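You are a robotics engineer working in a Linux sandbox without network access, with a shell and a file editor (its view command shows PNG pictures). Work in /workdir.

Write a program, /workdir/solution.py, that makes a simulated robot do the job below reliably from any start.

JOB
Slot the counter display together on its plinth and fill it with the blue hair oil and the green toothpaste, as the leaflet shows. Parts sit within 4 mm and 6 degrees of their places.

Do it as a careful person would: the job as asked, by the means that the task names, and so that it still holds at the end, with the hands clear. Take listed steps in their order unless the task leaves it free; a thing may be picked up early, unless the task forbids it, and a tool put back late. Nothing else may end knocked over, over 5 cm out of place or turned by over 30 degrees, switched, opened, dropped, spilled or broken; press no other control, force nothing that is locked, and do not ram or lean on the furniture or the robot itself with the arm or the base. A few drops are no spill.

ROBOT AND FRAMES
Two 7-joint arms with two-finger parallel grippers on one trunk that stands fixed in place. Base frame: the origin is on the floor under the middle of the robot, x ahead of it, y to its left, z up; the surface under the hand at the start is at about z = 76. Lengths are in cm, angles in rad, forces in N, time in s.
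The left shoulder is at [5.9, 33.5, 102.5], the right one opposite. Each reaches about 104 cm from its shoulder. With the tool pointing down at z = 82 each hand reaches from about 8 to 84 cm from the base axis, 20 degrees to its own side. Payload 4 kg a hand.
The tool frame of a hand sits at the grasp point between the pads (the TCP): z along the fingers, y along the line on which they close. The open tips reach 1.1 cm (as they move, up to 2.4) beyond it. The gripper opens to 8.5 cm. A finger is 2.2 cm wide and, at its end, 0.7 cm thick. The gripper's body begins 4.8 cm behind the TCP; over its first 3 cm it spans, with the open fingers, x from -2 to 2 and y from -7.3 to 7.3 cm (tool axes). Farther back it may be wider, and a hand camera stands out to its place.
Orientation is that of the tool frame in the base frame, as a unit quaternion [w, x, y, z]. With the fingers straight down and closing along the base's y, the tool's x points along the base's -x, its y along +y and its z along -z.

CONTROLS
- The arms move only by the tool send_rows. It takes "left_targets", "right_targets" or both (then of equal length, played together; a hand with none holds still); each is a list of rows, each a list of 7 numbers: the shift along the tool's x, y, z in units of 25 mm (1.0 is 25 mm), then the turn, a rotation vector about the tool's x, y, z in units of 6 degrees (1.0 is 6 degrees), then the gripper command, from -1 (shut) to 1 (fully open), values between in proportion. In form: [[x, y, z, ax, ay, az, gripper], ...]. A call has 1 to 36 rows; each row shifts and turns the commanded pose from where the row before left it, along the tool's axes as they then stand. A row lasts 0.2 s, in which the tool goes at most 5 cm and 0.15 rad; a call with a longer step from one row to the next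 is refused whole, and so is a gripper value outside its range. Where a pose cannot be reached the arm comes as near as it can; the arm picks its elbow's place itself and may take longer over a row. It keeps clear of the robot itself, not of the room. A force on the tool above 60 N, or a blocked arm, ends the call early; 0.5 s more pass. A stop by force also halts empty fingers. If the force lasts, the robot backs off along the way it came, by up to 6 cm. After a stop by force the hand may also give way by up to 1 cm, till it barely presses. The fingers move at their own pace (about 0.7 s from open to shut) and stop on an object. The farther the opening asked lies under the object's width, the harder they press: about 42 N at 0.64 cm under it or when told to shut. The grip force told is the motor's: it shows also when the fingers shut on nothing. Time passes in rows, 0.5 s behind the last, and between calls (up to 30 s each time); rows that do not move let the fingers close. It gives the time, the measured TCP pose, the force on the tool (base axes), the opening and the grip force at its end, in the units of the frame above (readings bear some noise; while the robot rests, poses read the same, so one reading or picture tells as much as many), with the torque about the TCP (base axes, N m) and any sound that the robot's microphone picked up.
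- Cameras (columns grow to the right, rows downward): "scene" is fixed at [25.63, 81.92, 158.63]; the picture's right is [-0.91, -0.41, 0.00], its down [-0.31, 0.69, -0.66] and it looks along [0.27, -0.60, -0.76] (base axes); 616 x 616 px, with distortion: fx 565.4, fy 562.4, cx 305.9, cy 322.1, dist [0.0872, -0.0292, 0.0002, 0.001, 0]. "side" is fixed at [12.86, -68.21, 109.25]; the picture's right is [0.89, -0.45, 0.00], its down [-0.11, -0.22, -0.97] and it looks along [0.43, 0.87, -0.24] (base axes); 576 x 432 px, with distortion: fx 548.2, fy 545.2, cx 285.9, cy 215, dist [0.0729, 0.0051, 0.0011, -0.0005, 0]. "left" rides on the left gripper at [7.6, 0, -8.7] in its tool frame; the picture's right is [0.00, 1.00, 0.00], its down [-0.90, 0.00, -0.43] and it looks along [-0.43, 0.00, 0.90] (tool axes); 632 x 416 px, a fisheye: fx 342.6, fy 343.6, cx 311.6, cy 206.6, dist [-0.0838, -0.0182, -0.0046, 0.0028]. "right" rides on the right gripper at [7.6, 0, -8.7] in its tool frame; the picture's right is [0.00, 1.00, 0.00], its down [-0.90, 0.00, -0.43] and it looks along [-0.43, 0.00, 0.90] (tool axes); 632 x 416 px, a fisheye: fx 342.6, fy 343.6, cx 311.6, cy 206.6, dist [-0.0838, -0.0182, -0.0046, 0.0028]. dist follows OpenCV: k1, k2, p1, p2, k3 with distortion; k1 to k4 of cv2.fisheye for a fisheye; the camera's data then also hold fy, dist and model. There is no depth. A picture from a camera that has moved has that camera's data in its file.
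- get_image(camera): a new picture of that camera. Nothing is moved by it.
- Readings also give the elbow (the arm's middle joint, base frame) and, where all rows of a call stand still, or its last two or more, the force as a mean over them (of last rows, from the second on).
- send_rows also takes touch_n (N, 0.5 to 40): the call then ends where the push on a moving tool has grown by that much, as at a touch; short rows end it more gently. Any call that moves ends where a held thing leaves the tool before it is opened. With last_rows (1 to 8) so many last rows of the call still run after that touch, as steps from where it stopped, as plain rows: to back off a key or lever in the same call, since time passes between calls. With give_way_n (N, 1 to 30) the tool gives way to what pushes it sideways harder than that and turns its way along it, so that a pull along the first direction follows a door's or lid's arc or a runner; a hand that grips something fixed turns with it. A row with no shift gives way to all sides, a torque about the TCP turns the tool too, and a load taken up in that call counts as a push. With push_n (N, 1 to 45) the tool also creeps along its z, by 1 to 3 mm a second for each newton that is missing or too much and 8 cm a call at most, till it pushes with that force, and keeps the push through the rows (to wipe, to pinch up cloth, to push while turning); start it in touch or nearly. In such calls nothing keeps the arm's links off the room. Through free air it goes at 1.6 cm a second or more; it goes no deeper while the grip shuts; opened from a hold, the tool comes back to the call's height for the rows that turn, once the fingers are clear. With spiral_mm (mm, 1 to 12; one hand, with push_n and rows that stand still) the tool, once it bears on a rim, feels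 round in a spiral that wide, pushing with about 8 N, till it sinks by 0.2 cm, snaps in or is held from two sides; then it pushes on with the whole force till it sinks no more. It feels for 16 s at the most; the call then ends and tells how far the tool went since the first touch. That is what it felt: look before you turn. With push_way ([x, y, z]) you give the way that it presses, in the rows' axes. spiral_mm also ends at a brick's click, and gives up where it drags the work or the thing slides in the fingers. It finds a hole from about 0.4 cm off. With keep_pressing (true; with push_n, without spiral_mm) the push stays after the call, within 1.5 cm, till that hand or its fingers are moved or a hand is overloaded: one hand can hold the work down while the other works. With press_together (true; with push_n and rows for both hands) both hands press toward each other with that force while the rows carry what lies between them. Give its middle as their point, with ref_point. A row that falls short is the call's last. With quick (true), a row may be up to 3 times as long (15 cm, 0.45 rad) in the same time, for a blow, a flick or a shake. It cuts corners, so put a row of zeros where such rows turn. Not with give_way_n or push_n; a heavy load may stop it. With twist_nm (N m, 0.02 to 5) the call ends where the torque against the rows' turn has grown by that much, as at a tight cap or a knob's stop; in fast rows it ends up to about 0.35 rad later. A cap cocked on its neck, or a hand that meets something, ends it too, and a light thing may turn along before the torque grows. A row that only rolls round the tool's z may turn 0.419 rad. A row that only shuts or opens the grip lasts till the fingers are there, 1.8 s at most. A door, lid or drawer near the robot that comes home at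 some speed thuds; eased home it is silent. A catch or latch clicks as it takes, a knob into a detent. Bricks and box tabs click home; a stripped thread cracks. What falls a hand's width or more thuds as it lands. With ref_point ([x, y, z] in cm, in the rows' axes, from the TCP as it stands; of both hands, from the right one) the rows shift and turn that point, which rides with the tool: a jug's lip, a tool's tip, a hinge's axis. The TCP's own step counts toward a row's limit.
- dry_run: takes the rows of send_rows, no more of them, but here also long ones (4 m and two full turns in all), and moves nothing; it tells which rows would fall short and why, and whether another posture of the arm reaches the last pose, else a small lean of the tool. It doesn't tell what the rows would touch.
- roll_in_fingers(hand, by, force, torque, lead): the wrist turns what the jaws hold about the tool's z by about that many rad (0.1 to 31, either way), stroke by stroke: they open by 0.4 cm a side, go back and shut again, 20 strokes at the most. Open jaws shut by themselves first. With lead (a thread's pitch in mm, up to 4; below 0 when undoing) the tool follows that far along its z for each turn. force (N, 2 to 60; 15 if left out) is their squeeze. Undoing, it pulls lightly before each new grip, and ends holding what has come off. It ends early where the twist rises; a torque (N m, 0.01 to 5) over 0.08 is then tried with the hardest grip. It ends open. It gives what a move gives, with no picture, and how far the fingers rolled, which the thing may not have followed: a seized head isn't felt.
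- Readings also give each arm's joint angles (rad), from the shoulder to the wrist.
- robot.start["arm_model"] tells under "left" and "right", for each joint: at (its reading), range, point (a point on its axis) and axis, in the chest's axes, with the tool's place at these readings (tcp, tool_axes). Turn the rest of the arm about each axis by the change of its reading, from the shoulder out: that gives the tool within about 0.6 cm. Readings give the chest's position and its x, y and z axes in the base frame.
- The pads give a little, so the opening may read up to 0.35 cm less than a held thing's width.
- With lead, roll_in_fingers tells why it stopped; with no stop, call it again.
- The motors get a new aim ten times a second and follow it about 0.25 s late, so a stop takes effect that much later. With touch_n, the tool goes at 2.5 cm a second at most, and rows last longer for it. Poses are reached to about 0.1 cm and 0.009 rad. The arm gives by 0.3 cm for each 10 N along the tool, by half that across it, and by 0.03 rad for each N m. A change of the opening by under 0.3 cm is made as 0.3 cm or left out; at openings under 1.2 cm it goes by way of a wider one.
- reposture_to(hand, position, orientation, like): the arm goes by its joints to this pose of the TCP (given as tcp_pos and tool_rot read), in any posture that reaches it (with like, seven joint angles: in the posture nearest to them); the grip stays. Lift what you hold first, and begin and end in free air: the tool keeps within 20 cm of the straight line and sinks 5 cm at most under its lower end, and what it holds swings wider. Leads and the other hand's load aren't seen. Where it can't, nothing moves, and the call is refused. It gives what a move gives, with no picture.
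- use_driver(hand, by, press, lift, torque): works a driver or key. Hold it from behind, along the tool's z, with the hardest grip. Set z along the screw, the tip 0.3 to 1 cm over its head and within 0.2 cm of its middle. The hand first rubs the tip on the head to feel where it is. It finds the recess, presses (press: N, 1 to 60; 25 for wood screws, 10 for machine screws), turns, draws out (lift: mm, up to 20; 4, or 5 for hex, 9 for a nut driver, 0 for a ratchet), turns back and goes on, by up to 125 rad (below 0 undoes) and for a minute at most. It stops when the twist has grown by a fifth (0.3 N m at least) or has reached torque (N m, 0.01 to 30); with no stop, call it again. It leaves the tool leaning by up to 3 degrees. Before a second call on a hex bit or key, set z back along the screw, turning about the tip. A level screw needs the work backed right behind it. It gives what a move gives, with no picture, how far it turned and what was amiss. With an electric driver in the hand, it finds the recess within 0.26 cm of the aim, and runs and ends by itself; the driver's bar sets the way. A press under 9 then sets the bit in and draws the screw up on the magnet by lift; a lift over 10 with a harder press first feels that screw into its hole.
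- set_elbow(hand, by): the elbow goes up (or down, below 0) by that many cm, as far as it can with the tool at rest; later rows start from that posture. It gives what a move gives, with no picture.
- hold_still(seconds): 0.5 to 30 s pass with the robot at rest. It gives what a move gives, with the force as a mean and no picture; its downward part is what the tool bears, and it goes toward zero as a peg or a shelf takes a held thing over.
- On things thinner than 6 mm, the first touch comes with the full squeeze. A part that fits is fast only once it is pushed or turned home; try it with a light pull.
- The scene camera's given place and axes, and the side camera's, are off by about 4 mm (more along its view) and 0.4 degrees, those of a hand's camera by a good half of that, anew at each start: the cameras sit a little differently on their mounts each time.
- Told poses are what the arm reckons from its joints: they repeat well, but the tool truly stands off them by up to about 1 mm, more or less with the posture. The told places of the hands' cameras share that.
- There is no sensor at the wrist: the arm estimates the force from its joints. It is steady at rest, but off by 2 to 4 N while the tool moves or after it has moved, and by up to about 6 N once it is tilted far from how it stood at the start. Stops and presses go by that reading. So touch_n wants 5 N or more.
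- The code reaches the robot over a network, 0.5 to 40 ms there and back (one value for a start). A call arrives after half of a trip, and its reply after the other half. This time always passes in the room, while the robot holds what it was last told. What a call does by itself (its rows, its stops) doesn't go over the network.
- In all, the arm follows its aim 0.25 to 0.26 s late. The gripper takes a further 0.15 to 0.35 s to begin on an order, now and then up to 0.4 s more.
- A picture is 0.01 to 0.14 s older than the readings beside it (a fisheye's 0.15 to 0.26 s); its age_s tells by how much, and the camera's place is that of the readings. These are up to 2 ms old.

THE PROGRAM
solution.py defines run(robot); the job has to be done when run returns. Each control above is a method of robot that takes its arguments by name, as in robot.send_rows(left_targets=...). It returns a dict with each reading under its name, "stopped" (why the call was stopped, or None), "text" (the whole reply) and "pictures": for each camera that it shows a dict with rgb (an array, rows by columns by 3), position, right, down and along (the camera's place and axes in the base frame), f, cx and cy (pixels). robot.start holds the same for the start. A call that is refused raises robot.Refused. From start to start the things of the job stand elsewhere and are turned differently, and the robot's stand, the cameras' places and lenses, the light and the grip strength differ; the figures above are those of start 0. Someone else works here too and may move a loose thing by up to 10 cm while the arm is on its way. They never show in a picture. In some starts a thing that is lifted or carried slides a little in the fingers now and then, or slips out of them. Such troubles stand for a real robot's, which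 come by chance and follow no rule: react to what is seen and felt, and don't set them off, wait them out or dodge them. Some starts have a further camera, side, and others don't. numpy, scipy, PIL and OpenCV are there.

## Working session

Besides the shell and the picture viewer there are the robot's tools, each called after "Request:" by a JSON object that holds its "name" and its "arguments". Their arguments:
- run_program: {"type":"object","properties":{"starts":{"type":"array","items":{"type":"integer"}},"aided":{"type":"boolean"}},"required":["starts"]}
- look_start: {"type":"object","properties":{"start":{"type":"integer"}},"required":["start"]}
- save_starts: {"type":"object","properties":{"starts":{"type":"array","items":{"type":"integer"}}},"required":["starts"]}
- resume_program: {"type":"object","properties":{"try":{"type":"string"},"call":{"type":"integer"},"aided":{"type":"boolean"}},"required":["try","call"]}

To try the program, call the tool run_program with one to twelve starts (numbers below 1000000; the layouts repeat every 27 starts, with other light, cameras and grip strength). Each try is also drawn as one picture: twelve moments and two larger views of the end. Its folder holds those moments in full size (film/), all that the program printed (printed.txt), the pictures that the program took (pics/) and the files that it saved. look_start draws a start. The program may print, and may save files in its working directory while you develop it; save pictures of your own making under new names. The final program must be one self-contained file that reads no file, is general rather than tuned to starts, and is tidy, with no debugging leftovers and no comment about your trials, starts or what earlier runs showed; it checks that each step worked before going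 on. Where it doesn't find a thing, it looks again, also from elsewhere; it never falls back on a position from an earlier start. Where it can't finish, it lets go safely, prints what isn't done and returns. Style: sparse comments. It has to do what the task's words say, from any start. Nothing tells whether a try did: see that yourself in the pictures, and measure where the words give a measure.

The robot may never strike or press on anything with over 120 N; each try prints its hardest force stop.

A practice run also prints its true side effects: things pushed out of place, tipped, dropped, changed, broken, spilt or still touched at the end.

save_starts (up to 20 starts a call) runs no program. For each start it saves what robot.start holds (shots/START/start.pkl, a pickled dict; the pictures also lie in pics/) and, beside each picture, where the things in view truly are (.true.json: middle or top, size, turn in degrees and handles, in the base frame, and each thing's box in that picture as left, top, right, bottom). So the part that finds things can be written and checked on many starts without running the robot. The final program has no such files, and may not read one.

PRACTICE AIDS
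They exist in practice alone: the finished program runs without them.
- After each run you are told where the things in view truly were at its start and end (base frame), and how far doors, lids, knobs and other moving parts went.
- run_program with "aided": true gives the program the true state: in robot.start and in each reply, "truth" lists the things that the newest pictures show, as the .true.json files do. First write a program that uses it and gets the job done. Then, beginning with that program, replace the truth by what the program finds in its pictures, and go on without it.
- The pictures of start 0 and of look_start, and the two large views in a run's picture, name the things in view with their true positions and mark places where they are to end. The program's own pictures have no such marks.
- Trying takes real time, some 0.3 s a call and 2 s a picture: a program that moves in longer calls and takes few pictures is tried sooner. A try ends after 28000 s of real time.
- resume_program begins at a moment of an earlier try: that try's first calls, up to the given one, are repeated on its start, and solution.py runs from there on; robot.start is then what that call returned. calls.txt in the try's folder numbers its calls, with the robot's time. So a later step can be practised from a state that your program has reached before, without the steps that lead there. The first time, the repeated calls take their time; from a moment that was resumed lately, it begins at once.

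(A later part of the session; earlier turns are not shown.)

```bash
cd /workdir && sed -n 1,520p solution.py
```

```text
"""Builds the counter display and fills it, in the leaflet's order. Lengths are in cm, angles in rad."""
import copy
import itertools
from collections import namedtuple
from functools import cached_property, lru_cache, partial

import cv2
import numpy as np
from scipy import ndimage
from scipy.spatial.transform import Rotation

TABLE = 76.0
HANDS = ("left", "right")
SIDE = {"left": 1, "right": -1}
X, Y, Z = np.eye(3)
DEG = np.pi / 180


class Trouble(Exception):
    """A step went wrong; the thing, if given, may not be where it was last seen."""

    def __init__(self, words, thing=None):
        super().__init__(words)
        self.thing = thing


# ---------------------------------------------------------------- poses

def rot(vector):
    return cv2.Rodrigues(np.asarray(vector, float))[0]


def rotvec(matrix):
    return Rotation.from_matrix(matrix[:3, :3]).as_rotvec()


def pose(position=(0, 0, 0), rotation=np.eye(3)):
    T = np.eye(4)
    T[:3, :3], T[:3, 3] = rotation, position
    return T


def inv(T):
    return np.linalg.inv(T)


def apply(T, points):
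    return np.asarray(points, float) @ T[:3, :3].T + T[:3, 3]


def shifted(T, by):
    return pose(T[:3, 3] + by, T[:3, :3])


def nudge(six):
    return pose(six[:3], rot(six[3:]))


def offset(A, B):
    D = inv(A) @ B
    return np.r_[D[:3, 3], rotvec(D)]


def apart(A, B):
    d = offset(A, B)
    return np.linalg.norm(d[:3]), np.linalg.norm(d[3:])


def unit(v):
    return v / (np.linalg.norm(v, axis=-1, keepdims=True) + 1e-12)


def wrap(angle):
    return (angle + np.pi) % (2 * np.pi) - np.pi


def heading(v):
    return np.arctan2(v[1], v[0])


class Boxes:
    """Oriented boxes, for lines of sight and for clearances."""

    def __init__(self, items):
        items = list(items)
        self.R = np.array([T[:3, :3] for T, _ in items], np.float32).reshape(-1, 3, 3)
        self.centre = np.array([T[:3, 3] for T, _ in items], np.float32).reshape(-1, 3)
        self.half = np.array([h for _, h in items], np.float32).reshape(-1, 3)

    def hit(self, eye, points, grow=0.0):
        """The share of the way from the eye to each point at which the first box is met, or 1."""
        if not len(self.half) or not len(points):
            return np.ones(len(points), np.float32)
        origin = ((eye - self.centre)[:, None] @ self.R).astype(np.float32)
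        step = 1 / ((points - eye).astype(np.float32) @ self.R + 1e-9)
        middle, spread = -origin * step, (self.half[:, None] + grow) * np.abs(step)
        lo, hi = middle - spread, middle + spread
        enter = np.maximum(np.maximum(lo[..., 0], lo[..., 1]), lo[..., 2])
        leave = np.minimum(np.minimum(hi[..., 0], hi[..., 1]), hi[..., 2])
        return np.where((enter < leave) & (enter < 1) & (enter > 0), enter, 1).min(0)

    def hide(self, eye, points, grow=0.0):
        return self.hit(eye, points, grow) < 1

    def gap(self, points, limit=6.0):
        lo, hi = points.min(0), points.max(0)
        span = (np.abs(self.R) @ self.half[..., None])[..., 0] + limit
        near = ((self.centre + span > lo) & (self.centre - span < hi)).all(1)
        if not near.any():
            return limit
        q = np.abs((points.astype(np.float32) - self.centre[near, None]) @ self.R[near]) - self.half[near, None]
        inside = np.minimum(np.maximum(np.maximum(q[..., 0], q[..., 1]), q[..., 2]), 0)
        out = np.maximum(q, 0)
        return min(limit, float((np.sqrt(np.einsum("bpk,bpk->bp", out, out)) + inside).min()))


def box(x0, x1, y0, y1, z0, z1):
    lo, hi = np.array([x0, y0, z0], float), np.array([x1, y1, z1], float)
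    return pose((lo + hi) / 2), np.abs(hi - lo) / 2


def beam(a, b, half_x, half_y):
    a, b = np.asarray(a, float), np.asarray(b, float)
    z = unit(b - a)
    y = unit(np.cross(z, X if abs(z[0]) < 0.9 else Y))
    return pose((a + b) / 2, np.c_[np.cross(y, z), y, z]), np.array([half_x, half_y, np.linalg.norm(b - a) / 2])


def moved(T, boxes):
    return [(T @ B, half) for B, half in boxes]


def lattice(boxes, step, inset=0.0, shell=False):
    out = []
    for T, half in boxes:
        half = np.maximum(half - inset, 0)
        axes = [np.linspace(-h, h, int(np.ceil(2 * h / step)) + 1) for h in half]
        grid = np.stack(np.meshgrid(*axes), -1).reshape(-1, 3)
        out.append(apply(T, grid[(np.abs(grid) > half - 1e-6).any(1)] if shell else grid))
    return np.vstack(out)


# ---------------------------------------------------------------- the parts; each has its origin in the middle of its foot

SPAN = 10.8                       # grooves, shelf slots and header notches, from the middle
PITCH = 3.8
PLINTH_TOP, GROOVE_FLOOR = 2.2, 0.6
RED_TAB, YELLOW_TAB, FORK = (-3.4, 4.6), (1.7, 6.6), (5.1, 14.0)    # y and z of the seats on a side panel
TAB, NOTCH = 1.35, 1.5


def prism(loops, axis, lo, hi):
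    """Edges of an extruded outline (anticlockwise) with holes (clockwise): ends, face normals, sharpness."""
    w, u, v = np.roll(np.eye(3), -axis, 0)
    edges = []
    for loop in loops:
        corners = np.array([a * u + b * v for a, b in loop])
        ends = np.roll(corners, -1, 0)
        normals = unit(np.cross(ends - corners, w))
        for a, b, n, before in zip(corners, ends, normals, np.roll(normals, 1, 0)):
            edges += [(a + lo * w, b + lo * w, n, -w, True), (a + hi * w, b + hi * w, n, w, True),
                      (a + lo * w, a + hi * w, n, before, n @ before < 0.6)]
    return edges


def oblong(x, y, length, width, radius=0.0):
    loop = []
    for k, (sx, sy) in enumerate(((1, 1), (-1, 1), (-1, -1), (1, -1))):
        for a in (k + np.linspace(0, 1, 3 if radius else 1)) * np.pi / 2:
            loop.append((x + sx * (length / 2 - radius) + radius * np.cos(a),
                         y + sy * (width / 2 - radius) + radius * np.sin(a)))
    return loop


def loft(sections, sides=24):
    """Edges of a smooth body through sections of (height, half length, half width, squareness)."""
    a = (np.arange(sides) + 0.5) * 2 * np.pi / sides
    c, s = np.cos(a), np.sin(a)
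    rings = [np.c_[rx * np.sign(c) * np.abs(c) ** (2 / e), ry * np.sign(s) * np.abs(s) ** (2 / e), np.full(sides, z)]
             for z, rx, ry, e in sections]
    normals = [unit(np.cross(np.roll(low, -1, 0) - low, high - low)) for low, high in zip(rings, rings[1:])]
    edges = [(low[i], high[i], n[i], n[i - 1], False) for low, high, n in zip(rings, rings[1:], normals) for i in range(sides)]
    for ring, below, above in zip(rings, [[-Z] * sides] + normals, normals + [[Z] * sides]):
        edges += [(ring[i - 1], ring[i], below[i - 1], above[i - 1], below[i - 1] @ above[i - 1] < 0.2) for i in range(sides)]
    return edges


class Shape:
    """Prints are edges at which the colour ends within a face; it lies to their right."""

    def __init__(self, colour, edges, boxes, patches=None, prints=(), step=0.3):
        rows = []
        for k, (a, b, n1, n2, sharp) in enumerate([*edges, *prints]):
            count = max(1, int(round(np.linalg.norm(b - a) / step)))
            rows += [np.r_[a + (b - a) * (i + 0.5) / count, (b - a) / count, n1, n2, sharp, k >= len(edges)] for i in range(count)]
        rows = np.array(rows)
        self.points, self.along, self.n1, self.n2 = (rows[:, i:i + 3] for i in (0, 3, 6, 9))
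        self.sharp, self.printed = rows[:, 12:].T > 0
        self.outward = np.where(self.printed[:, None], np.cross(self.n1, self.along), self.n1 + self.n2)
        self.colour, self.boxes, self.solid = colour, boxes, Boxes(boxes)
        self.paint = np.random.default_rng(0).permutation(lattice(patches or boxes, 0.7, inset=0.3))
        self.hull = lattice(boxes, 1.0, shell=True)
        self.lo, self.hi = self.hull.min(0), self.hull.max(0)
        self.middle, self.axis = (self.lo + self.hi) / 2, np.eye(3)[np.argmax(self.hi - self.lo)]


class Bulk:
    """Something that only hides and obstructs."""
    colour = None

    def __init__(self, *boxes):
        self.boxes = list(boxes)


class Patch:
    def __init__(self, colour, *boxes, frame=np.eye(4)):
        self.colour, self.paint = colour, np.random.default_rng(0).permutation(lattice(moved(frame, boxes), 0.6))


def plinth_shape():
    edges = prism([oblong(0, 0, 25, 15)], 2, 0, PLINTH_TOP)
    for x in (-SPAN, SPAN):
        edges += prism([oblong(x, 0, 0.9, 12.4)[::-1]], 2, GROOVE_FLOOR, PLINTH_TOP)[1::3]
    return Shape("wood", edges, [box(-12.5, 12.5, -7.5, 7.5, 0, PLINTH_TOP)],
                 [box(-10, 10, -7.3, 7.3, PLINTH_TOP, PLINTH_TOP)], step=0.4)


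def panel_shape():
    def tab(y, z):
        return [(y + 0.9, z), (y + 0.9, z + 0.95), (y + 0.65, z + TAB), (y - 0.65, z + TAB), (y - 0.9, z + 0.95), (y - 0.9, z)]

    low, high = RED_TAB[1], YELLOW_TAB[1]
    outline = [(-6, 0), (6, 0), (6, 16.5), (5.55, 16.5), (5.4, 16.2), (5.4, FORK[1]), (4.8, FORK[1]), (4.8, 16.2), (4.65, 16.5),
               (4.2, 16.5), (4.2, high), *tab(*YELLOW_TAB), (-0.8, high), (-0.8, low), *tab(*RED_TAB), (-6, low)]
    blocks = [(-6, 6, 0, low), (-0.8, 6, low, high), (4.2, 6, high, FORK[1]), (4.2, 4.6, FORK[1], 16.5), (5.6, 6, FORK[1], 16.5)]
    blocks += [(y - 0.75, y + 0.75, z, z + 1.2) for y, z in (RED_TAB, YELLOW_TAB)]
    return Shape("navy", prism([outline], 0, -0.3, 0.3), [box(-0.3, 0.3, *b) for b in blocks])


def shelf_shape(colour, length, width, radius):
    holes = [(-SPAN, 0.95, 2.12, 0)] + [(i * PITCH, length, width, radius) for i in range(-2, 3)] + [(SPAN, 0.95, 2.12, 0)]
    loops = [oblong(0, 0, 24, 4.4)] + [oblong(x, 0, *size)[::-1] for x, *size in holes]
    cuts = [-12] + [x + s * l / 2 for x, l, _, _ in holes for s in (-1, 1)] + [12]
    boxes = [box(-12, 12, s * width / 2, s * 2.2, 0, 0.5) for s in (-1, 1)]
    boxes += [box(a, b, -width / 2 - 0.1, width / 2 + 0.1, 0, 0.5) for a, b in zip(cuts[::2], cuts[1::2])]
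    return Shape(colour, prism(loops, 2, 0, 0.5), boxes)


def header_shape():
    def notch(x):
        return [(x - 0.6, 0), (x - 0.4, 0.6), (x - 0.4, NOTCH), (x + 0.4, NOTCH), (x + 0.4, 0.6), (x + 0.6, 0)]

    outline = [(-12.5, 0), *notch(-SPAN), *notch(SPAN), (12.5, 0), (12.5, 7.5), (-12.5, 7.5)]
    blocks = [(-12.5, 12.5, NOTCH, 7.5), (-10.1, 10.1, 0, NOTCH), (-12.5, -11.5, 0, NOTCH), (11.5, 12.5, 0, NOTCH)]
    stripe = [(np.array([s * x, 0.2 * s, z]), np.array([-s * x, 0.2 * s, z]), s * Y, s * Y, True)
              for s in (-1, 1) for x, z in ((12, 6.65), (-12, 7.23))]
    return Shape("navy", prism([[(z, x) for x, z in outline[::-1]]], 1, -0.2, 0.2),
                 [box(a, b, -0.2, 0.2, c, d) for a, b, c, d in blocks], prints=stripe)


def bottle_shape():
    body = loft([(0, 1.12, 0.75, 3.3), (0.55, 1.33, 0.93, 3.3), (6.5, 1.33, 0.93, 3.3), (7.3, 1.06, 0.82, 2.8), (8.6, 0.5, 0.48, 2)])
    edges = [edge for edge in body if edge[0][2] < 8] + loft([(8.62, 0.78, 0.78, 2), (10.55, 0.78, 0.78, 2)])
    label = [(x, 0.93 * (1 - abs(x / 1.33) ** 3.3) ** 0.3, z) for z, s in ((0.9, 1.02), (5.75, -1.02)) for x in np.linspace(-s, s, 5)]
    prints = [(a, b, s * Y, s * Y, True) for s in (-1, 1) for corners in [np.multiply(label, [s, s, 1])]
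              for a, b in zip(corners, np.roll(corners, 1, 0))]
    boxes = [box(-1.27, 1.27, -0.4, 0.4, 0.6, 6.4), box(-0.9, 0.9, -0.82, 0.82, 0.5, 6.6), box(-0.35, 0.35, -0.35, 0.35, 0, 9),
             box(-0.53, 0.53, -0.53, 0.53, 8.62, 10.5)]
    patches = [box(-0.9, 0.9, -0.7, 0.7, 5.9, 8.1), box(-1.2, 1.2, -0.7, 0.7, 0, 1), *(box(s, 1.3 * s, -0.4, 0.4, 1, 6) for s in (-1, 1))]
    return Shape("blue", edges, boxes, patches, prints, step=0.2)


PLINTH, PANEL, HEADER = plinth_shape(), panel_shape(), header_shape()
YELLOW, RED = shelf_shape("yellow", 2.45, 2.22, 0), shelf_shape("red", 3.05, 2.25, 0.5)
CARTON = Shape("green", prism([oblong(0, 0, 2.1, 1.9)], 2, 0, 11), [box(-1.05, 1.05, -0.95, 0.95, 0, 11)], step=0.2)
BOTTLE = bottle_shape()
SHELVES, GOODS = (YELLOW, RED), (CARTON, BOTTLE)


# what else stands on the table, with a margin, and the colours by which it is found
PAGE = pose(rotation=rot(30 * DEG * Y))
CLUTTER = {
    "leaflet": (Bulk(*moved(PAGE, [box(-1, 12, -1, 43, -5, 32)])),
                [Patch("red", box(0, 0, 2, 12.5, 2.8, 4.4), frame=PAGE), Patch("yellow", box(0, 0, 2, 12.5, 5.2, 6.8), frame=PAGE),
                 Patch("wood", box(0, 0, 2, 12.5, 7.5, 8.2), box(0, 0, 31, 37, 21.5, 23.5), frame=PAGE)]),
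    "spray bottle": (Bulk(box(-4, 4, -4.5, 4.5, 0, 28), box(-2.8, 2.8, -6.6, 6.6, 0, 28)),
                     [Patch("teal", *(box(x, x, s * y, s * y, 1, 10) for x, y in ((-2.9, 1), (-2.4, 3), (-1.7, 4.3), (-1.1, 4.9)) for s in (1, -1)))]),
    "tape dispenser": (Bulk(box(-9.5, 9.5, -4.8, 4.8, 0, 11.5)), [Patch("red", *(box(-8, 8, y, y, 0.5, 4.5) for y in (-2.8, 2.8)))])}

# ---------------------------------------------------------------- the robot's own shape

UPPER_ARM, FOREARM, WRIST = 42.1, 31.4, 31.0
LENS = np.array([7.6, 0, -8.7])
DOWN = np.diag([-1.0, 1, -1])


def tip(width):
    return np.sqrt(5.7 ** 2 - (width / 2 - 0.5) ** 2) - 3.26


def finger_boxes(width):
    y, z = width / 2, tip(width)
    boxes = []
    for s in (-1, 1):
        boxes += [box(-1.1, 1.1, s * y, s * (y + 0.7), z - 3.75, z),
                  box(-0.8, 0.8, s * (y + 0.7), s * (y + 1.3), z - 4.3, z - 0.6),
                  box(-1.4, 1.4, s * (y + 0.2), s * (y + 3.1), z - 5.7, z - 4.2),
                  beam((0, s * (y + 0.9), z - 5.2), (0, s * 1.3, -8.4), 1.9, 0.6),
                  beam((0, s * (y + 2.6), z - 5.3), (0, s * 6.3, z - 10), 1.2, 0.6)]
    return boxes + [box(-1.6, 1.6, -3, 3, -6.5, -5), box(-2, 2, -5, 5, -10, -6.5)]


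BODY_BOXES = [box(-3.7, 3.7, -3.7, 3.7, -15, -9.5), box(-4, 4, -4, 4, -WRIST - 3, -15), box(0, 8, -4.7, 4.7, -19, -14.5),
              box(6.3, 10, -1.5, 1.5, -12.3, -8.1), box(3, 8, -0.8, 0.8, -14, -10.7), box(-5.6, -3.3, -1.6, 1.6, -12, -8.3)]


def tool_pose(readings, hand):
    w, *xyz = readings[hand + "_tool_rot"]
    return pose(readings[hand + "_tcp_pos"], Rotation.from_quat([*xyz, w]).as_matrix())


def shoulder(hand):
    return np.array([5.9, 33.5 * SIDE[hand], 102.5])


def arm_boxes(readings, hand):
    T, elbow = tool_pose(readings, hand), np.array(readings[hand + "_elbow"])
    links = [beam(shoulder(hand) - 30 * Z, shoulder(hand), 6, 6), beam(shoulder(hand), elbow, 6.5, 6.5),
             beam(elbow, apply(T, -WRIST * Z), 6, 6), (pose(elbow), np.full(3, 6.5))]
    return moved(T, finger_boxes(readings[hand + "_width"]) + BODY_BOXES) + links


# ---------------------------------------------------------------- pictures

# hue and its tolerance in degrees, saturation from and to, greatest brightness against the table cloth
COLOURS = {"red": (2, 11, 0.15, 0.4, 2), "wood": (26, 11, 0.12, 0.3, 2), "yellow": (47, 9, 0.2, 0.45, 2),
           "green": (102, 25, 0.14, 0.3, 2), "teal": (170, 17, 0.12, 0.3, 2), "blue": (204, 10, 0.22, 0.45, 2),
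           "navy": (228, 15, 0.12, 0.36, 0.85)}


def ramp(value, lo, hi):
    return np.clip((value - lo) / (hi - lo), 0, 1)


def sample(image, uv):
    uv = uv.astype(np.float32)
    return cv2.remap(image, uv[..., 0], uv[..., 1], cv2.INTER_LINEAR, borderMode=cv2.BORDER_REPLICATE)


def contrast(slope):
    tint = slope - slope.mean(-1, keepdims=True)
    return np.sqrt((slope ** 2).mean(-1) + 3 * (tint ** 2).mean(-1))


class Unknown:
    """A pose to be estimated, and its spread about where it is expected, along and about its own axes."""

    def __init__(self, T, spread):
        self.T, self.expected, self.spread = T.copy(), T.copy(), np.maximum(spread, 1e-5)


class View:
    """A picture. The camera truly stands at its told place, moved by its mount's error and by the arm's."""

    def __init__(self, name, picture, mount, readings):
        self.name, self.data, self.mount = name, picture, mount
        u, _, v = np.linalg.svd(np.c_[picture["right"], picture["down"], picture["along"]])
        self.told = pose(picture["position"], u @ v)
        self.sag = Unknown(np.eye(4), np.repeat([0.05, 0.0015], 3))
        self.focal = np.array([picture["f"], picture.get("fy", picture["f"])])
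        self.centre = np.array([picture["cx"], picture["cy"]])
        self.size = np.array(picture["rgb"].shape[1::-1])
        boxes = []
        for hand in HANDS:
            own = moved(tool_pose(readings, hand), finger_boxes(readings[hand + "_width"]))
            boxes += own if hand == name else arm_boxes(readings, hand)
        self.robot = Boxes(boxes)
        self.image = cv2.GaussianBlur(np.asarray(picture["rgb"], np.float32), (0, 0), 0.6)
        self.slopes = [cv2.Scharr(self.image, -1, dx, 1 - dx) / 32 for dx in (1, 0)]
        self.hsv = cv2.cvtColor(cv2.GaussianBlur(self.image, (0, 0), 0.5) / self.white(), cv2.COLOR_RGB2HSV)
        self.maps = {}

    @property
    def T(self):
        return self.told @ self.mount.T @ self.sag.T

    def white(self):
        uv, seen = self.project(lattice([box(35, 75, -30, 60, TABLE, TABLE)], 1.0))
        cloth = self.at(self.image, uv[seen]) if seen.sum() > 100 else self.image[::8, ::8].reshape(-1, 3)
        return np.maximum(np.median(cloth[cloth.min(1) >= np.percentile(cloth.min(1), 75)], 0), 30)

    def at(self, image, uv):
        uv = np.clip(np.round(uv), 0, self.size - 1).astype(int)
        return image[uv[..., 1], uv[..., 0]]

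    def colour(self, name):
        if name not in self.maps:
            hue, tolerance, pale, full, bright = COLOURS[name]
            off = np.abs((self.hsv[..., 0] - hue + 180) % 360 - 180)
            self.maps[name] = (ramp(off, 1.4 * tolerance, 0.7 * tolerance) * ramp(self.hsv[..., 1], pale, full)
                               * ramp(self.hsv[..., 2], bright + 0.2, bright) * ramp(self.hsv[..., 2], 0.04, 0.12))
        return self.maps[name]

    @cached_property
    def edge_distance(self):
        """For each of twelve directions, how far each pixel is from an edge that runs that way."""
        ways = [np.array([-np.sin(a), np.cos(a)], np.float32) for a in np.arange(12) * np.pi / 12]
        layers = np.array([contrast(x * self.slopes[0] + y * self.slopes[1]) for x, y in ways])
        pixels, least = np.dstack(np.meshgrid(*map(np.arange, self.size))), np.maximum(0.96 * layers.max(0), 4)
        plain = [layer < np.max([least, sample(layer, pixels + way), sample(layer, pixels - way)], 0) for layer, way in zip(layers, ways)]
        return np.array([cv2.distanceTransform(np.uint8(layer), cv2.DIST_L2, 3) for layer in plain])

    def project(self, points):
        q = apply(inv(self.T), points)
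        k = np.r_[self.data.get("dist", []), np.zeros(5)]
        r = np.hypot(q[..., 0], q[..., 1]) + 1e-9
        angle = np.arctan2(r, q[..., 2])
        if self.data.get("model") == "fisheye":
            a2 = angle ** 2
            flat = q[..., :2] * (angle * (1 + a2 * (k[0] + a2 * (k[1] + a2 * (k[2] + a2 * k[3])))) / r)[..., None]
        else:
            x, y = (q[..., i] / np.maximum(q[..., 2], 1e-3) for i in (0, 1))
            r2 = x * x + y * y
            gain = 1 + r2 * (k[0] + r2 * (k[1] + r2 * k[4]))
            flat = np.stack([x * gain + 2 * k[2] * x * y + k[3] * (r2 + 2 * x * x),
                             y * gain + k[2] * (r2 + 2 * y * y) + 2 * k[3] * x * y], -1)
        uv = flat * self.focal + self.centre
        return uv, (angle < 0.98) & (uv > 3).all(-1) & (uv < self.size - 4).all(-1)

    def cast(self, things):
        """For each pixel, the distance to the robot or the first of the things, and that thing's number or -1."""
        pixels = np.stack(np.meshgrid(*(np.arange(1, n, 3.0) for n in self.size)), -1)
        lens = np.array([[self.focal[0], 0, self.centre[0]], [0, self.focal[1], self.centre[1]], [0, 0, 1]])
        model = cv2.fisheye if self.data.get("model") == "fisheye" else cv2
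        flat = model.undistortPoints(pixels.reshape(-1, 1, 2), lens, np.array(self.data.get("dist", np.zeros(4)), float))[:, 0]
        far = apply(self.T, 300 * unit(np.c_[flat, np.ones(len(flat))]))
        depths = 300 * np.array([self.robot.hit(self.T[:3, 3], far, 0.2)] + [Boxes(t.boxes()).hit(self.T[:3, 3], far) for t in things])
        return [cv2.resize(layer.reshape(pixels.shape[:2]).astype(np.float32), self.size.tolist(), interpolation=cv2.INTER_NEAREST)
                for layer in (depths.min(0), depths.argmin(0) - 1)]

    def close_to(self, point):
        return np.linalg.norm(point - self.T[:3, 3]) < 45 and self.project(point)[1]

    def sees(self, points, others=None):
        uv, seen = self.project(points)
        eye = self.T[:3, 3]
        seen[seen] = ~self.robot.hide(eye, points[seen], 0.15)
        if others is not None:
            seen[seen] = ~others.hide(eye, points[seen], 0.08)
        return uv, seen


class Outline:
    """The edges of a shape that a view should show, and what the picture holds across each of them."""

    def __init__(self, view, shape, T, others, reach):
        self.view = view
        eye = apply(inv(T), view.T[:3, 3])
        sight = unit(eye - shape.points)
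        front1, front2 = ((sight * n).sum(1) > 0 for n in (shape.n1, shape.n2))
        i = np.flatnonzero((front1 != front2) | (shape.sharp & front1))
        i = i[~shape.solid.hide(eye, shape.points[i], -0.03)]
        uv, seen = view.sees(apply(T, shape.points[i]), others)
        i, self.uv = i[seen], uv[seen]
        self.local, self.count = shape.points[i], len(i)
        if self.count < 8:
            return
        self.points = apply(T, self.local)
        jacobian = np.stack([view.project(self.points + 0.01 * a)[0] - self.uv for a in (X, Y, Z)], -1) / 0.01
        along = np.einsum("nij,nj->ni", jacobian, shape.along[i] @ T[:3, :3].T)
        outward = np.einsum("nij,nj->ni", jacobian, shape.outward[i] @ T[:3, :3].T)
        normal = unit(along[:, ::-1] * [1, -1])
        self.normal = normal * np.where((normal * outward).sum(1) < 0, -1, 1)[:, None]
        self.gain = np.einsum("ni,nij->nj", self.normal, jacobian)
        self.zoom = np.maximum(np.linalg.norm(self.gain, axis=1) / 14, 1)
        beside = self.points + 2.5 * self.gain / (self.gain ** 2).sum(1, keepdims=True)
        self.rim = (front1 != front2)[i] & ~shape.solid.hide(eye, eye + 3 * (apply(inv(T), beside) - eye)) | shape.printed[i]
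        self.weight = np.minimum(np.linalg.norm(along, axis=1) / 3, 1) * np.where(self.rim, 1, 0.5)
        self.steps = np.arange(-reach, reach + 0.1, 0.5)
        across = self.uv[:, None] + self.steps[:, None] * self.normal[:, None]
        self.contrast = contrast(sum(sample(s, across) * self.normal[:, None, k, None] for k, s in enumerate(view.slopes)))
        paint = sample(view.colour(shape.colour), across)
        falls = -ndimage.gaussian_filter1d(paint, 2.5, axis=1, order=1, mode="nearest") * 6
        self.merit = self.contrast / (self.contrast + 12) + 0.6 * falls * self.rim[:, None]

    def motion(self, T, points):
        """Pixels across each edge for each unit of shift and turn in the frame T."""
        gain = self.gain @ T[:3, :3]
        return np.c_[gain, np.cross(apply(inv(T), points), gain)]

    def match(self, width):
        c = self.contrast
        peak = (c[:, 1:-1] >= c[:, :-2]) & (c[:, 1:-1] > c[:, 2:]) & (c[:, 1:-1] > 2.5)
        worth = peak * np.maximum(self.merit[:, 1:-1], 0.01) * np.exp(-0.5 * (self.steps[1:-1] / width) ** 2)
        rows, k = np.arange(self.count), worth.argmax(1) + 1
        before, at, after = (c[rows, np.clip(k + d, 0, c.shape[1] - 1)] for d in (-2, 0, 2))
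        self.miss = self.steps[k] + np.clip((after - before) / (2 * np.maximum(2 * at - before - after, 1e-3)), -0.5, 0.5)
        self.found = self.uv + self.miss[:, None] * self.normal
        self.trust = peak[rows, k - 1] * ramp(at, 2, 9)
        self.hit = self.trust * ramp(np.abs(self.miss) / self.zoom, 1.5, 0.7)


class Body(Unknown):
    """Things that are fitted to the pictures as one rigid whole."""

    def __init__(self, things, spread, frame=None):
        super().__init__(things[0].T if frame is None else frame, np.array(spread, float))
        self.members = [(thing, inv(self.T) @ thing.T) for thing in things]
        self.support, self.shown, self.backing = 0.0, 0.0, np.zeros(6)

    def put(self, T):
        self.T = T
        for thing, place in self.members:
            thing.T = T @ place

    def outlines(self, views, scene, reach):
        out = []
        for thing, _ in self.members:
            if thing.shape.colour is None:
                continue
```

```bash
cd /workdir && sed -n 690,1130p solution.py
```

```text
        for keep, step in ((300, 1.0), (150, 0.5), (100, 0.25), (100, 0.1)):
            best = np.argsort(-scores)[:keep]
            turns, middles = turns[best], middles[best]
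            scores = score(turns, middles, 150, step)
            for _ in range(60):
                noise = rng.standard_normal((keep, 6)) * step * (rng.random((keep, 6)) < 0.5)
                tries = turns @ Rotation.from_rotvec(0.25 * noise[:, 3:]).as_matrix(), middles + (turns @ noise[:, :3, None])[..., 0]
                new = score(*tries, 150, step)
                better = new > scores
                turns[better], middles[better], scores[better] = tries[0][better], tries[1][better], new[better]
        found = []
        for k in np.argsort(-scores):
            T = pose(middles[k] - turns[k] @ shape.middle, turns[k])
            marks = apply(T, shape.hull[::7])
            if all(np.linalg.norm(marks[:, None] - apply(other, shape.hull), axis=-1).min(1).max() > 1.2 for _, other in found):
                found.append((scores[k], T))
        return found

    def search(self, members, count, near=None, radius=15):
        """The likeliest poses on the table for a rigid group of (shape, place in the group), best first."""
        marks = [(shape.colour, point, 1 / len(members) / len(points)) for shape, place in members
                 for points in [apply(place, shape.paint[:200 // len(members)])] for point in points]
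        rows, columns = self.grid.shape[:2]
        pad = int(max(np.hypot(*point[:2]) for _, point, _ in marks) / self.CELL) + 2
        padded = {key: np.pad(self.level(key[0], TABLE + key[1] / 2), pad)
                  for key in {(colour, round(point[2] * 2)) for colour, point, _ in marks}}
        yaws = np.arange(0, 360, 4) * DEG
        scores = np.zeros((len(yaws), rows, columns), np.float32)
        for score, yaw in zip(scores, yaws):
            turn = rot(yaw * Z)
            for colour, point, share in marks:
                i, j = pad + np.round((turn @ point)[:2] / self.CELL).astype(int)
                score += np.float32(share) * padded[colour, round(point[2] * 2)][i:i + rows, j:j + columns]
        if near is not None:
            scores *= np.linalg.norm(self.grid - near[:2, 3], axis=-1) < radius
            scores[np.abs(wrap(yaws - heading(near[:3, 0]))) > 42 * DEG] = 0
        found = []
        for _ in range(count):
            k, i, j = np.unravel_index(scores.argmax(), scores.shape)
            found.append((float(scores[k, i, j]), pose([*self.grid[i, j], TABLE], rot(yaws[k] * Z))))
            scores[np.abs(wrap(yaws - yaws[k])) < 14 * DEG, max(i - 4, 0):i + 5, max(j - 4, 0):j + 5] = 0
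        return found

# ---------------------------------------------------------------- moving

def aimed(yaw, tilt=0.0):
    """Tool axes that point down and by tilt toward yaw, with the camera behind."""
    return rot(yaw * Z) @ rot(-tilt * Y) @ DOWN


def lean_and_yaw(T):
    axis = np.cross(-Z, T[:3, 2])
    lean = unit(axis) * np.arctan2(np.linalg.norm(axis), -T[2, 2])
    return lean, heading(-rot(-lean) @ T[:3, 0])


def glide(A, B, turn=None, step=3.0, angle=0.12):
    """Poses from A to B, turning about the vertical by turn, or else the short way."""
    (lean_a, yaw_a), (lean_b, yaw_b) = lean_and_yaw(A), lean_and_yaw(B)
    turn = wrap(yaw_b - yaw_a) if turn is None else turn
    way = B[:3, 3] - A[:3, 3]
    count = max(1, int(np.ceil(max(np.linalg.norm(way) / step, np.hypot(turn, np.linalg.norm(lean_b - lean_a)) / angle))))
    return [pose(A[:3, 3] + s * way, rot(lean_a + s * (lean_b - lean_a)) @ aimed(yaw_a + s * turn))
            for s in np.arange(1, count + 1) / count]


def corner(a, b, opposite):
    return np.arccos(np.clip((a ** 2 + b ** 2 - opposite ** 2) / (2 * a * b), -1, 1))


def strain(hand, T):
    """Below 0 where the arm is at ease, 1 where its elbow or wrist is close to a limit."""
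    way = apply(T, -WRIST * Z) - shoulder(hand)
    stretch, way = np.linalg.norm(way), unit(way)
    dip = corner(stretch, FOREARM, UPPER_ARM)
    bend = np.arccos((np.cos(dip) * way - np.sin(dip) * unit(Z - way[2] * way)) @ T[:3, 2])
    return max((stretch - 67) / 5.6, (40 - stretch) / 9, (bend - 1.66) / 0.3)


def elbow_ahead(hand, T):
    """How far the upper arm leans forward. Where it stands upright, the shoulder's joints spin against each other."""
    way = apply(T, -WRIST * Z) - shoulder(hand)
    stretch = np.linalg.norm(way)
    return np.arccos(way[2] / stretch) - corner(stretch, UPPER_ARM, FOREARM)


def eased(hand, T):
    """The pose leaned away from the robot as far as the arm needs."""
    axis = rot(bearing(hand, T) * Z) @ -Y
    leaned = (pose(T[:3, 3], rot(angle * DEG * axis) @ T[:3, :3]) for angle in range(40))
    return next((P for P in leaned if strain(hand, P) < 1), T)


def bearing(hand, T):
    return heading(apply(T, -WRIST * Z) - shoulder(hand))


def wind(hand, T, about=165 * DEG):
    """How far the last joints are wound from having the camera face the shoulder; they allow about one turn."""
    return about + wrap(SIDE[hand] * (lean_and_yaw(T)[1] - bearing(hand, T)) - about)


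def turn_between(hand, A, wound, B):
    return SIDE[hand] * (wind(hand, B) - wound) + wrap(bearing(hand, B) - bearing(hand, A))


BODY_POINTS = lattice(BODY_BOXES, 1.8, shell=True)


@lru_cache(maxsize=None)
def hand_points(width):
    boxes = finger_boxes(width)
    return np.vstack([lattice([boxes[0], boxes[5]], 0.45, shell=True), lattice(boxes, 1.0, shell=True), BODY_POINTS])


class Arms:
    def __init__(self, robot):
        self.robot, self.now = robot, robot.start
        self.aim = {hand: self.tool(hand) for hand in HANDS}
        self.jaw = {hand: self.width(hand) for hand in HANDS}
        self.resting = True

    def tool(self, hand):
        return tool_pose(self.now, hand)

    def width(self, hand):
        return self.now[hand + "_width"]

    def force(self, hand):
        return np.array(self.now[hand + "_force"])

    def presses(self, hand):
        return np.linalg.norm(self.force(hand)) > 12

    def holds(self, hand):
        return self.now[hand + "_grasp_force"] > 1.5 and self.width(hand) > 0.2

    def wound(self, hand):
        q = self.now[hand + "_joint angles"]
        return wind(hand, self.aim[hand], np.pi - q[6] - q[4] * np.cos(q[5]))

    def twisted(self, hand):
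        q = self.now[hand + "_joint angles"]
        return abs(q[0] + SIDE[hand] * bearing(hand, self.tool(hand))) > 1.4 or abs(q[4]) > 2.3

    def untwist(self, hand, T):
        """Goes there by the joints, into the plain posture with the elbow up."""
        like = [-SIDE[hand] * bearing(hand, T), 0.3, 0, 1.3, 0, 1.55, np.pi - wind(hand, T)]
        self.now = self.robot.reposture_to(hand=hand, position=T[:3, 3].tolist(), like=[float(angle) for angle in like],
                                           orientation=np.roll(Rotation.from_matrix(T[:3, :3]).as_quat(), 1).tolist())
        self.aim[hand], self.resting = self.tool(hand), False

    def rows(self, hand, poses):
        jaw = np.clip(self.jaw[hand] / 4.25 - 1, -1, 1)
        steps = [offset(A, B) for A, B in zip([self.aim[hand], *poses], poses)]
        return {hand + "_targets": [np.r_[d[:3] / 2.5, d[3:] / (6 * DEG), jaw].tolist() for d in steps]}

    def reaches(self, hand, poses):
        try:
            return "short" not in self.robot.dry_run(**self.rows(hand, poses[::-int(np.ceil(len(poses) / 30))][::-1]))["text"]
        except self.robot.Refused:
            return False

    def follow(self, hand, poses, **options):
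        """Plays the poses, a row each; gives the reason if the robot stopped on the way."""
        for i in range(0, len(poses), 36):
            self.now = self.robot.send_rows(**self.rows(hand, poses[i:i + 36]), **options)
            self.resting = False
            aim, tool = poses[i:i + 36][-1], self.tool(hand)
            distance, angle = apart(aim, tool)
            astray = self.now["stopped"] or (distance > 0.6 or angle > 0.04) and not self.presses(hand)
            self.aim[hand] = tool if astray else aim if options or self.presses(hand) else aim @ nudge(0.25 * offset(aim, tool))
            if astray:
                return self.now["stopped"] or "fell short"
        return None

    def line(self, hand, T, step=2.0, **options):
        return self.follow(hand, glide(self.aim[hand], T, step=step), **options)

    def trim(self, hand, T, points, within=0.06):
        """Corrects the aim till the given points of the tool frame are read to be where T has them."""
        stopped = None
        for _ in range(4):
            if stopped or self.presses(hand) or np.abs(apply(self.tool(hand), points) - apply(T, points))[:, :2].max() < within:
                break
            stopped = self.follow(hand, [self.aim[hand] @ nudge(0.7 * offset(self.tool(hand), T))] * 2)
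        return stopped

    def grip(self, hand, width):
        self.jaw[hand] = width
        self.follow(hand, [self.aim[hand]])

    def rest(self, seconds=0.6):
        if not self.resting:
            self.now, self.resting = self.robot.hold_still(seconds=seconds), True



# ---------------------------------------------------------------- what is where

SUNK = PLINTH_TOP - GROOVE_FLOOR
# how far a part goes down from its first touch to its seat
DEPTH = {PANEL: SUNK, YELLOW: TAB, RED: TAB, HEADER: 16.5 - FORK[1] + NOTCH,
         CARTON: YELLOW_TAB[1] + 0.5 - SUNK, BOTTLE: RED_TAB[1] + 0.5 - SUNK}
ROW = {PANEL: 0, YELLOW: YELLOW_TAB[0], CARTON: YELLOW_TAB[0], RED: RED_TAB[0], BOTTLE: RED_TAB[0], HEADER: FORK[0]}
HALF_TURN = pose(rotation=rot(np.pi * Z))
# how far a pose may be off, along and about its axes
NUDGED = (0.25, 0.25, 0.06, 0.002, 0.002, 0.013)
SEATED = (0.1, 0.1, 0.04, 0.01, 0.01, 0.012)


def sags(views):
    return [view.sag for view in views]


def flips(shape):
    return [np.eye(4)] + [HALF_TURN] * (shape is not PANEL)


def turned(shape, T, vector):
    return T @ pose(shape.middle, rot(vector)) @ pose(-shape.middle)


def lookalikes(T):
    """The poses in which a carton has much the same outline."""
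    return [turned(CARTON, turned(CARTON, T, end * X), quarter * np.pi / 2 * Z) for end in (0, np.pi) for quarter in range(4)]


def levelled(shape, T):
    """The pose turned about the part's middle till its most upright axis is plumb."""
    up = max((*np.eye(3), *-np.eye(3)), key=lambda axis: T[2, :3] @ axis)
    return turned(shape, T, unit(np.cross(up, T[2, :3])) * np.arccos(min(T[2, :3] @ up, 1)))


def rested(shape, T):
    """The pose of a part that lies nearly flat on the table or the plinth, made exactly so."""
    flat = levelled(shape, T)
    for level in (TABLE, TABLE + PLINTH_TOP):
        flat = shifted(flat, (level - apply(flat, shape.points)[:, 2].min()) * Z)
        heights = apply(flat, shape.points)[:, 2]
        if np.ptp(heights) < 2.3 and np.abs(heights - apply(T, shape.points)[:, 2]).max() < 0.42:
            return flat
    return shifted(T, max(TABLE - apply(T, shape.points)[:, 2].min(), 0) * Z)


def facing(T, eye):
    """How large a carton's front looks from the eye."""
    way = eye - apply(T, CARTON.middle - Y)
    return -way @ T[:3, 1] / (way @ way)


class Kit:
    """Things that stand together, with their stand."""

    def __init__(self, name, members, *stand):
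        self.name, self.stand, self.members = name, Thing(name, Bulk(*stand)), dict(members)

    def put(self, T):
        self.stand.T = T
        for thing, place in self.members.items():
            thing.T = None if T is None else T @ place

    @property
    def things(self):
        return [self.stand, *self.members]


class Table:
    def __init__(self):
        self.rng = np.random.default_rng(0)
        self.plinth, self.header = Thing("plinth", PLINTH), Thing("header card", HEADER)
        self.yellow, self.red = Thing("yellow shelf", YELLOW), Thing("red shelf", RED)
        self.panels = [Thing("side panel", PANEL) for _ in range(2)]
        self.cartons = [Thing("toothpaste carton", CARTON) for _ in range(5)]
        self.bottles = [Thing("hair oil bottle", BOTTLE) for _ in range(5)]
        self.steps = [self.panels, [self.yellow], [self.red], self.cartons, self.bottles, [self.header]]
        self.parts = [thing for step in self.steps for thing in step]
        self.kits = [
            Kit("plinth", [(self.plinth, pose())]),
            Kit("shelves", [(self.red, pose((0, -3.8, 1.6))), (self.yellow, pose((0, 3.8, 1.6)))],
                box(-9.6, -8.6, -6.3, 6.3, 0, 1.5), box(8.6, 9.6, -6.3, 6.3, 0, 1.5), box(-9, 9, -0.8, 0.8, 0, 0.5)),
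            Kit("side panels", [(panel, pose((x, 0, 0.6))) for panel, x in zip(self.panels, (-4, 4))],
                box(-7.5, 7.5, -7.2, 7.2, 0, 2.2)),
            Kit("goods", [(thing, pose((4.8 * (i - 2), y, 0.6))) for row, y in ((self.bottles, -3), (self.cartons, 3))
                          for i, thing in enumerate(row)], box(-12.2, 12.2, -5.4, 5.4, 0, 3.4)),
            Kit("header card", [(self.header, pose((0, 0, 0.5)))], box(-6, 6, -2.5, 2.5, 0, 2))]
        self.homes = {thing: (kit, place) for kit in self.kits for thing, place in kit.members.items()}
        self.scene = [self.plinth, *self.parts, *(kit.stand for kit in self.kits)]
        self.clutter = []
        self.placed = {}          # thing: its slot in the display
        self.unread = set()       # cartons that may be the wrong way up

    @property
    def display(self):
        return [self.plinth, *self.placed]

    @property
    def area(self):
        """The corners of the stretch of table that the stands cover."""
        points = lattice([b for thing in (self.plinth, *(kit.stand for kit in self.kits)) for b in thing.boxes()], 30)
        return np.array([points.min(0), points.max(0)])[:, :2]

    def loose(self, thing):
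        return thing not in self.placed and thing not in self.homes[thing][0].members

    def next_step(self):
        return next(filter(None, ([thing for thing in step if thing not in self.placed] for step in self.steps)), [])

    def obstacles(self, *without, also=()):
        boxes = [b for thing in self.scene + self.clutter if thing not in without for b in thing.boxes()]
        return Boxes([*boxes, *also, box(10, 120, -90, 110, TABLE - 20, TABLE)])

    def bearers(self, shape):
        return {PANEL: [], CARTON: [self.yellow], BOTTLE: [self.red]}.get(shape, self.panels)

    def seat(self, shape, slot):
        """Where a part belongs, going by the parts that carry it as they were last seen."""
        if shape is PANEL:
            return self.plinth.T @ pose((slot * SPAN, 0, GROOVE_FLOOR))
        if shape in GOODS:
            shelf, = self.bearers(shape)
            along = shelf.T[:3, 0] * np.sign(shelf.T[:3, 0] @ self.plinth.T[:3, 0])
            x, y, z = apply(shelf.T, 0.5 * Z) + slot * PITCH * along
            return pose((x, y, z - DEPTH[shape]), rot(heading(along) * Z))
        z = {YELLOW: YELLOW_TAB[1], RED: RED_TAB[1], HEADER: FORK[1] - NOTCH}[shape]
        a, b = (apply(panel.T, (0, ROW[shape], z + DEPTH[shape])) for panel in sorted(self.panels, key=self.placed.get))
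        return pose((a + b) / 2 - DEPTH[shape] * Z, rot(heading(b - a) * Z))

    def play(self, shape, slot):
        """How far a part can be moved in its seat toward its exact place on the plinth."""
        exact = np.array([slot * (SPAN if shape is PANEL else PITCH), ROW[shape]])
        return np.clip(0.7 * (exact - offset(self.plinth.T, self.seat(shape, slot))[:2]), -0.13, 0.13)

    def free_slots(self, shape):
        """The side panels are set from the right, the goods from the left."""
        taken = [slot for thing, slot in self.placed.items() if thing.shape is shape]
        slots = set({PANEL: (-1, 1), CARTON: range(-2, 3), BOTTLE: range(-2, 3)}.get(shape, [0])) - set(taken)
        if any(bearer not in self.placed for bearer in self.bearers(shape)):
            return []
        return sorted(slots, key=lambda slot: np.linalg.norm(self.seat(shape, slot)[:3, 3] - shoulder("right")), reverse=shape is not PANEL)

    def sits(self, thing, slot, slack=1.0):
        shape = thing.shape
        limits = np.array({PANEL: (0.35, 2 * DEG), CARTON: (0.45, 5 * DEG), BOTTLE: (0.45, 5 * DEG)}.get(shape, (0.4, 3 * DEG)))
        middle = pose(shape.middle)
        return any((apart(self.seat(shape, slot) @ flip @ middle, thing.T @ middle) < slack * limits).all() for flip in flips(shape))

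    def enter(self, thing):
        """Notes whether a part is in the display, in its stand or loose."""
        kit, place = self.homes[thing]
        self.placed.pop(thing, None)
        kit.members.pop(thing, None)
        if thing.T is not None:
            self.placed.update((thing, slot) for slot in self.free_slots(thing.shape) if self.sits(thing, slot))
            if np.linalg.norm(thing.middle - apply(kit.stand.T @ place, thing.shape.middle)) < 0.4:
                kit.members[thing] = inv(kit.stand.T) @ thing.T

    def fit(self, things, views, spread, frame=None, cameras=()):
        body = Body(things, spread, frame)
        body.grope(views, self.scene, self.rng)
        settle([body], views, self.scene, cameras)
        return body

    def confirm(self, things, views, spread, frame=None, cameras=()):
        """Corrects the things' poses by the views; false if these show that they are not there."""
        for scale in (1, 3):
            body = self.fit(things, views, np.multiply(spread, scale), frame, cameras)
            if body.support >= 0.55:
                return True
            body.put(body.expected)
        return body.shown < 12

    def find_kit(self, kit, views):
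        """Looks for a kit on the whole table at first, and later round its last place."""
        before, best = kit.stand.T, None
        hull = np.vstack([apply(place, thing.shape.hull) for thing, place in kit.members.items()]) * [1, 1, 0]
        middle, turn = pose(hull.mean(0)), min(1.2 / np.ptp(hull, axis=0).max(), 0.25)
        kit.put(None)
        for score, T in Scan(views, [self.plinth, *self.parts]).search([(t.shape, place) for t, place in kit.members.items()], 4, before):
            if best and (score < 0.8 * best[2] or best[0] > 0.7):
                break
            fits = []
            for view in views:
                kit.put(T)
                fits.append(self.fit(kit.things, [view], [0.6, 0.6, 0.2, 0.005, 0.005, turn], T @ middle))
            fits = sorted((body for body in fits if body.shown > 30), key=lambda body: -body.support)
            if len(fits) > 1 and (not best or fits[1].support + score > best[0] + best[2]):
                mean = np.mean([offset(body.expected, body.T) for body in fits[:2]], 0)
                best = fits[1].support, T @ middle @ nudge(mean * [1, 1, 0, 0, 0, 1]) @ inv(middle), score
        found = bool(best) and best[0] > 0.55
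        kit.put(best[1] if found else before)
        return found

    def find_display(self, views):
        kit = Kit("display", [(thing, inv(self.plinth.T) @ thing.T) for thing in self.display])
        kit.put(self.plinth.T)
        return self.find_kit(kit, views) and self.confirm(self.display, views, [0.3, 0.3, 0.06, 0.002, 0.002, 0.02])

    def find_clutter(self, views):
        self.clutter, scan = [], Scan(views, [self.plinth, *self.parts])
        for name, (bulk, patches) in CLUTTER.items():
            beside = self.clutter[0].T if self.clutter and name == "spray bottle" else None
            (score, T), = scan.search([(patch, pose()) for patch in patches], 1, beside, 22)
            if score > 0.1:
                self.clutter.append(Thing(name, bulk, T))

    def calibrate(self, views, mounts):
        """Finds how the cameras sit on their mounts, from the same things seen from many sides."""
        bodies = [Body(kit.things, [1, 1, 0.08, 0.001, 0.001, 0.1]) for kit in self.kits]
        matches = []
        for kit, body in zip(self.kits[:2], bodies):
            for view in views:
                alone = self.fit(kit.things, [view], [0.6, 0.6, 0.3, 0.005, 0.005, 0.02])
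                if alone.shown > 60 and alone.support > 0.6:
                    for thing, line in alone.outlines([view], self.scene, 4):
                        line.match(1.0)
                        matches.append((body, thing, line))
                alone.put(alone.expected)
        cameras = [*mounts, *(view.sag for view in views if view.name in HANDS)]
        for scale in (10, 4, 2):
            adjust(matches, bodies + cameras, scale)
        for kit, body in zip(self.kits[2:], bodies[2:]):
            body.put(self.fit(kit.things, views, [0.5, 0.5, 0.05, 0.001, 0.001, 0.03]).T)
        settle(bodies, views, self.scene, cameras)

    def overlap(self, thing):
        """From 0 where a part is clear of the table and the other parts, to 1 where it would be deep in them."""
        hollow = [kit.stand for kit in self.kits] + [self.plinth] * (thing.shape is PANEL)
        solid = self.obstacles(thing, *self.clutter, *hollow)
        return ramp(-solid.gap(apply(thing.T, thing.shape.hull), 1), 0.3, 1)

    def trial(self, thing, T, views):
        """Fits a part from a rough pose; gives how well the pictures bear it out there, and the pose."""
        shape, thing.T = thing.shape, T
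        spread = [0.5, 0.5, 0.5, *np.minimum(1.0 / np.hypot(*(np.roll(shape.hi - shape.lo, k) for k in (1, 2))), 0.25)]
        body = self.fit([thing], views, spread, T @ pose(shape.middle), sags(views))
        for view in views:
            view.sag.T = view.sag.expected
        return ((body.support + body.backing.mean()) / 2 - 0.3 * self.overlap(thing)) * ramp(body.shown, 20, 60), thing.T

    def risen(self, thing, views):
```

```bash
cd /workdir && sed -n 120,200p runs/038_start319/calls.txt | tr '\n' ';'; echo; ls runs/038_start319/pics | grep png | head -70 | tr '\n' ' '; echo; ls runs/038_start319/pics | head -4; ls; ls src; cat build* 2>/dev/null | head -40
```

```text
120 182.7 s send_rows;121 184.6 s send_rows;122 185.7 s hold_still;123 185.7 s get_image;124 185.8 s get_image;125 185.8 s get_image;126 187.3 s send_rows;127 189.2 s send_rows;128 190.3 s hold_still;129 190.3 s get_image;130 190.4 s get_image;131 190.4 s get_image;132 190.8 s dry_run;133 190.8 s dry_run;134 190.8 s dry_run;135 195.2 s send_rows;136 196.3 s hold_still;137 196.3 s get_image;138 197.8 s send_rows;139 198.5 s send_rows;140 200.6 s send_rows;141 202.4 s send_rows;142 203.6 s hold_still;143 206.9 s send_rows;144 208.0 s hold_still;145 208.0 s get_image;146 208.0 s get_image;147 208.1 s get_image;148 208.4 s dry_run;149 208.4 s dry_run;150 211.9 s send_rows;151 212.1 s dry_run;152 219.8 s send_rows;153 220.9 s hold_still;154 220.9 s get_image;155 221.0 s get_image;156 223.3 s send_rows;157 224.4 s hold_still;158 224.4 s get_image;159 224.5 s get_image;160 225.6 s send_rows;161 226.5 s send_rows;162 227.4 s send_rows;163 228.3 s send_rows;164 229.2 s send_rows;165 231.4 s send_rows;166 232.2 s send_rows;167 233.1 s send_rows;168 235.2 s send_rows;169 236.0 s send_rows;170 236.9 s send_rows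;171 239.4 s send_rows;172 241.4 s send_rows;173 242.6 s hold_still;174 242.6 s get_image;175 242.6 s get_image;176 244.4 s send_rows;177 246.3 s send_rows;178 247.4 s hold_still;179 247.4 s get_image;180 247.5 s get_image;181 247.8 s dry_run;182 255.5 s send_rows;183 255.5 s dry_run;184 255.6 s dry_run;185 255.6 s dry_run;186 259.9 s send_rows;187 261.0 s hold_still;188 261.1 s get_image;189 262.5 s send_rows;190 263.2 s send_rows;191 265.5 s send_rows;192 266.6 s send_rows;193 267.8 s hold_still;194 270.5 s send_rows;195 272.2 s send_rows;196 272.2 s dry_run;197 278.4 s send_rows;198 279.5 s hold_still;199 279.5 s get_image;200 279.5 s get_image;
000_left.png 000_right.png 000_scene.png 000_side.png 004_right.png 009_left.png 014_right.png 019_right.png 024_right.png 029_right.png 036_left.png 041_left.png 046_left.png 051_left.png 064_left.png 073_left.png 074_scene.png 075_side.png 082_left.png 083_scene.png 084_side.png 087_left.png 088_scene.png 089_side.png 095_left.png 096_scene.png 097_side.png 101_left.png 102_scene.png 103_side.png 111_left.png 121_left.png 122_scene.png 123_side.png 130_left.png 131_scene.png 132_side.png 135_left.png 136_scene.png 137_side.png 142_left.png 143_scene.png 144_side.png 148_left.png 149_scene.png 150_side.png 156_left.png 165_left.png 166_scene.png 167_side.png 175_left.png 176_right.png 179_left.png 180_right.png 196_left.png 197_right.png 202_left.png 203_right.png 212_left.png 224_scene.png 225_side.png 229_right.png 233_right.png 238_right.png 243_right.png 248_right.png 253_right.png 258_right.png 263_scene.png 264_side.png 
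000_left.json
000_left.png
000_right.json
000_right.png
build.sh
dev
pics
runs
shots
solution.py
src
start0
tab.py
a_geom.py
b_shapes.py
c_hand.py
d_vision.py
e_arms.py
f_table.py
g_plan.py
h_job.py
#!/bin/bash
# ./build.sh            final build (note lines stripped)
# ./build.sh dev [DROPS] [SEED]  e.g. ./build.sh dev "dict(side=.5,yellow=1,red=1,toothpaste=.4,hair=.4,header=1)"
cd /workdir
if [ "$1" = dev ]; then cat src/*.py dev/hook.py > solution.py; echo "_DROP=${2:-dict()}; _SEED=${3:-0}" >> solution.py
else cat src/*.py | grep -vE '^ *note\(' > solution.py; fi
python3 -c "import solution" && wc -l solution.py
```

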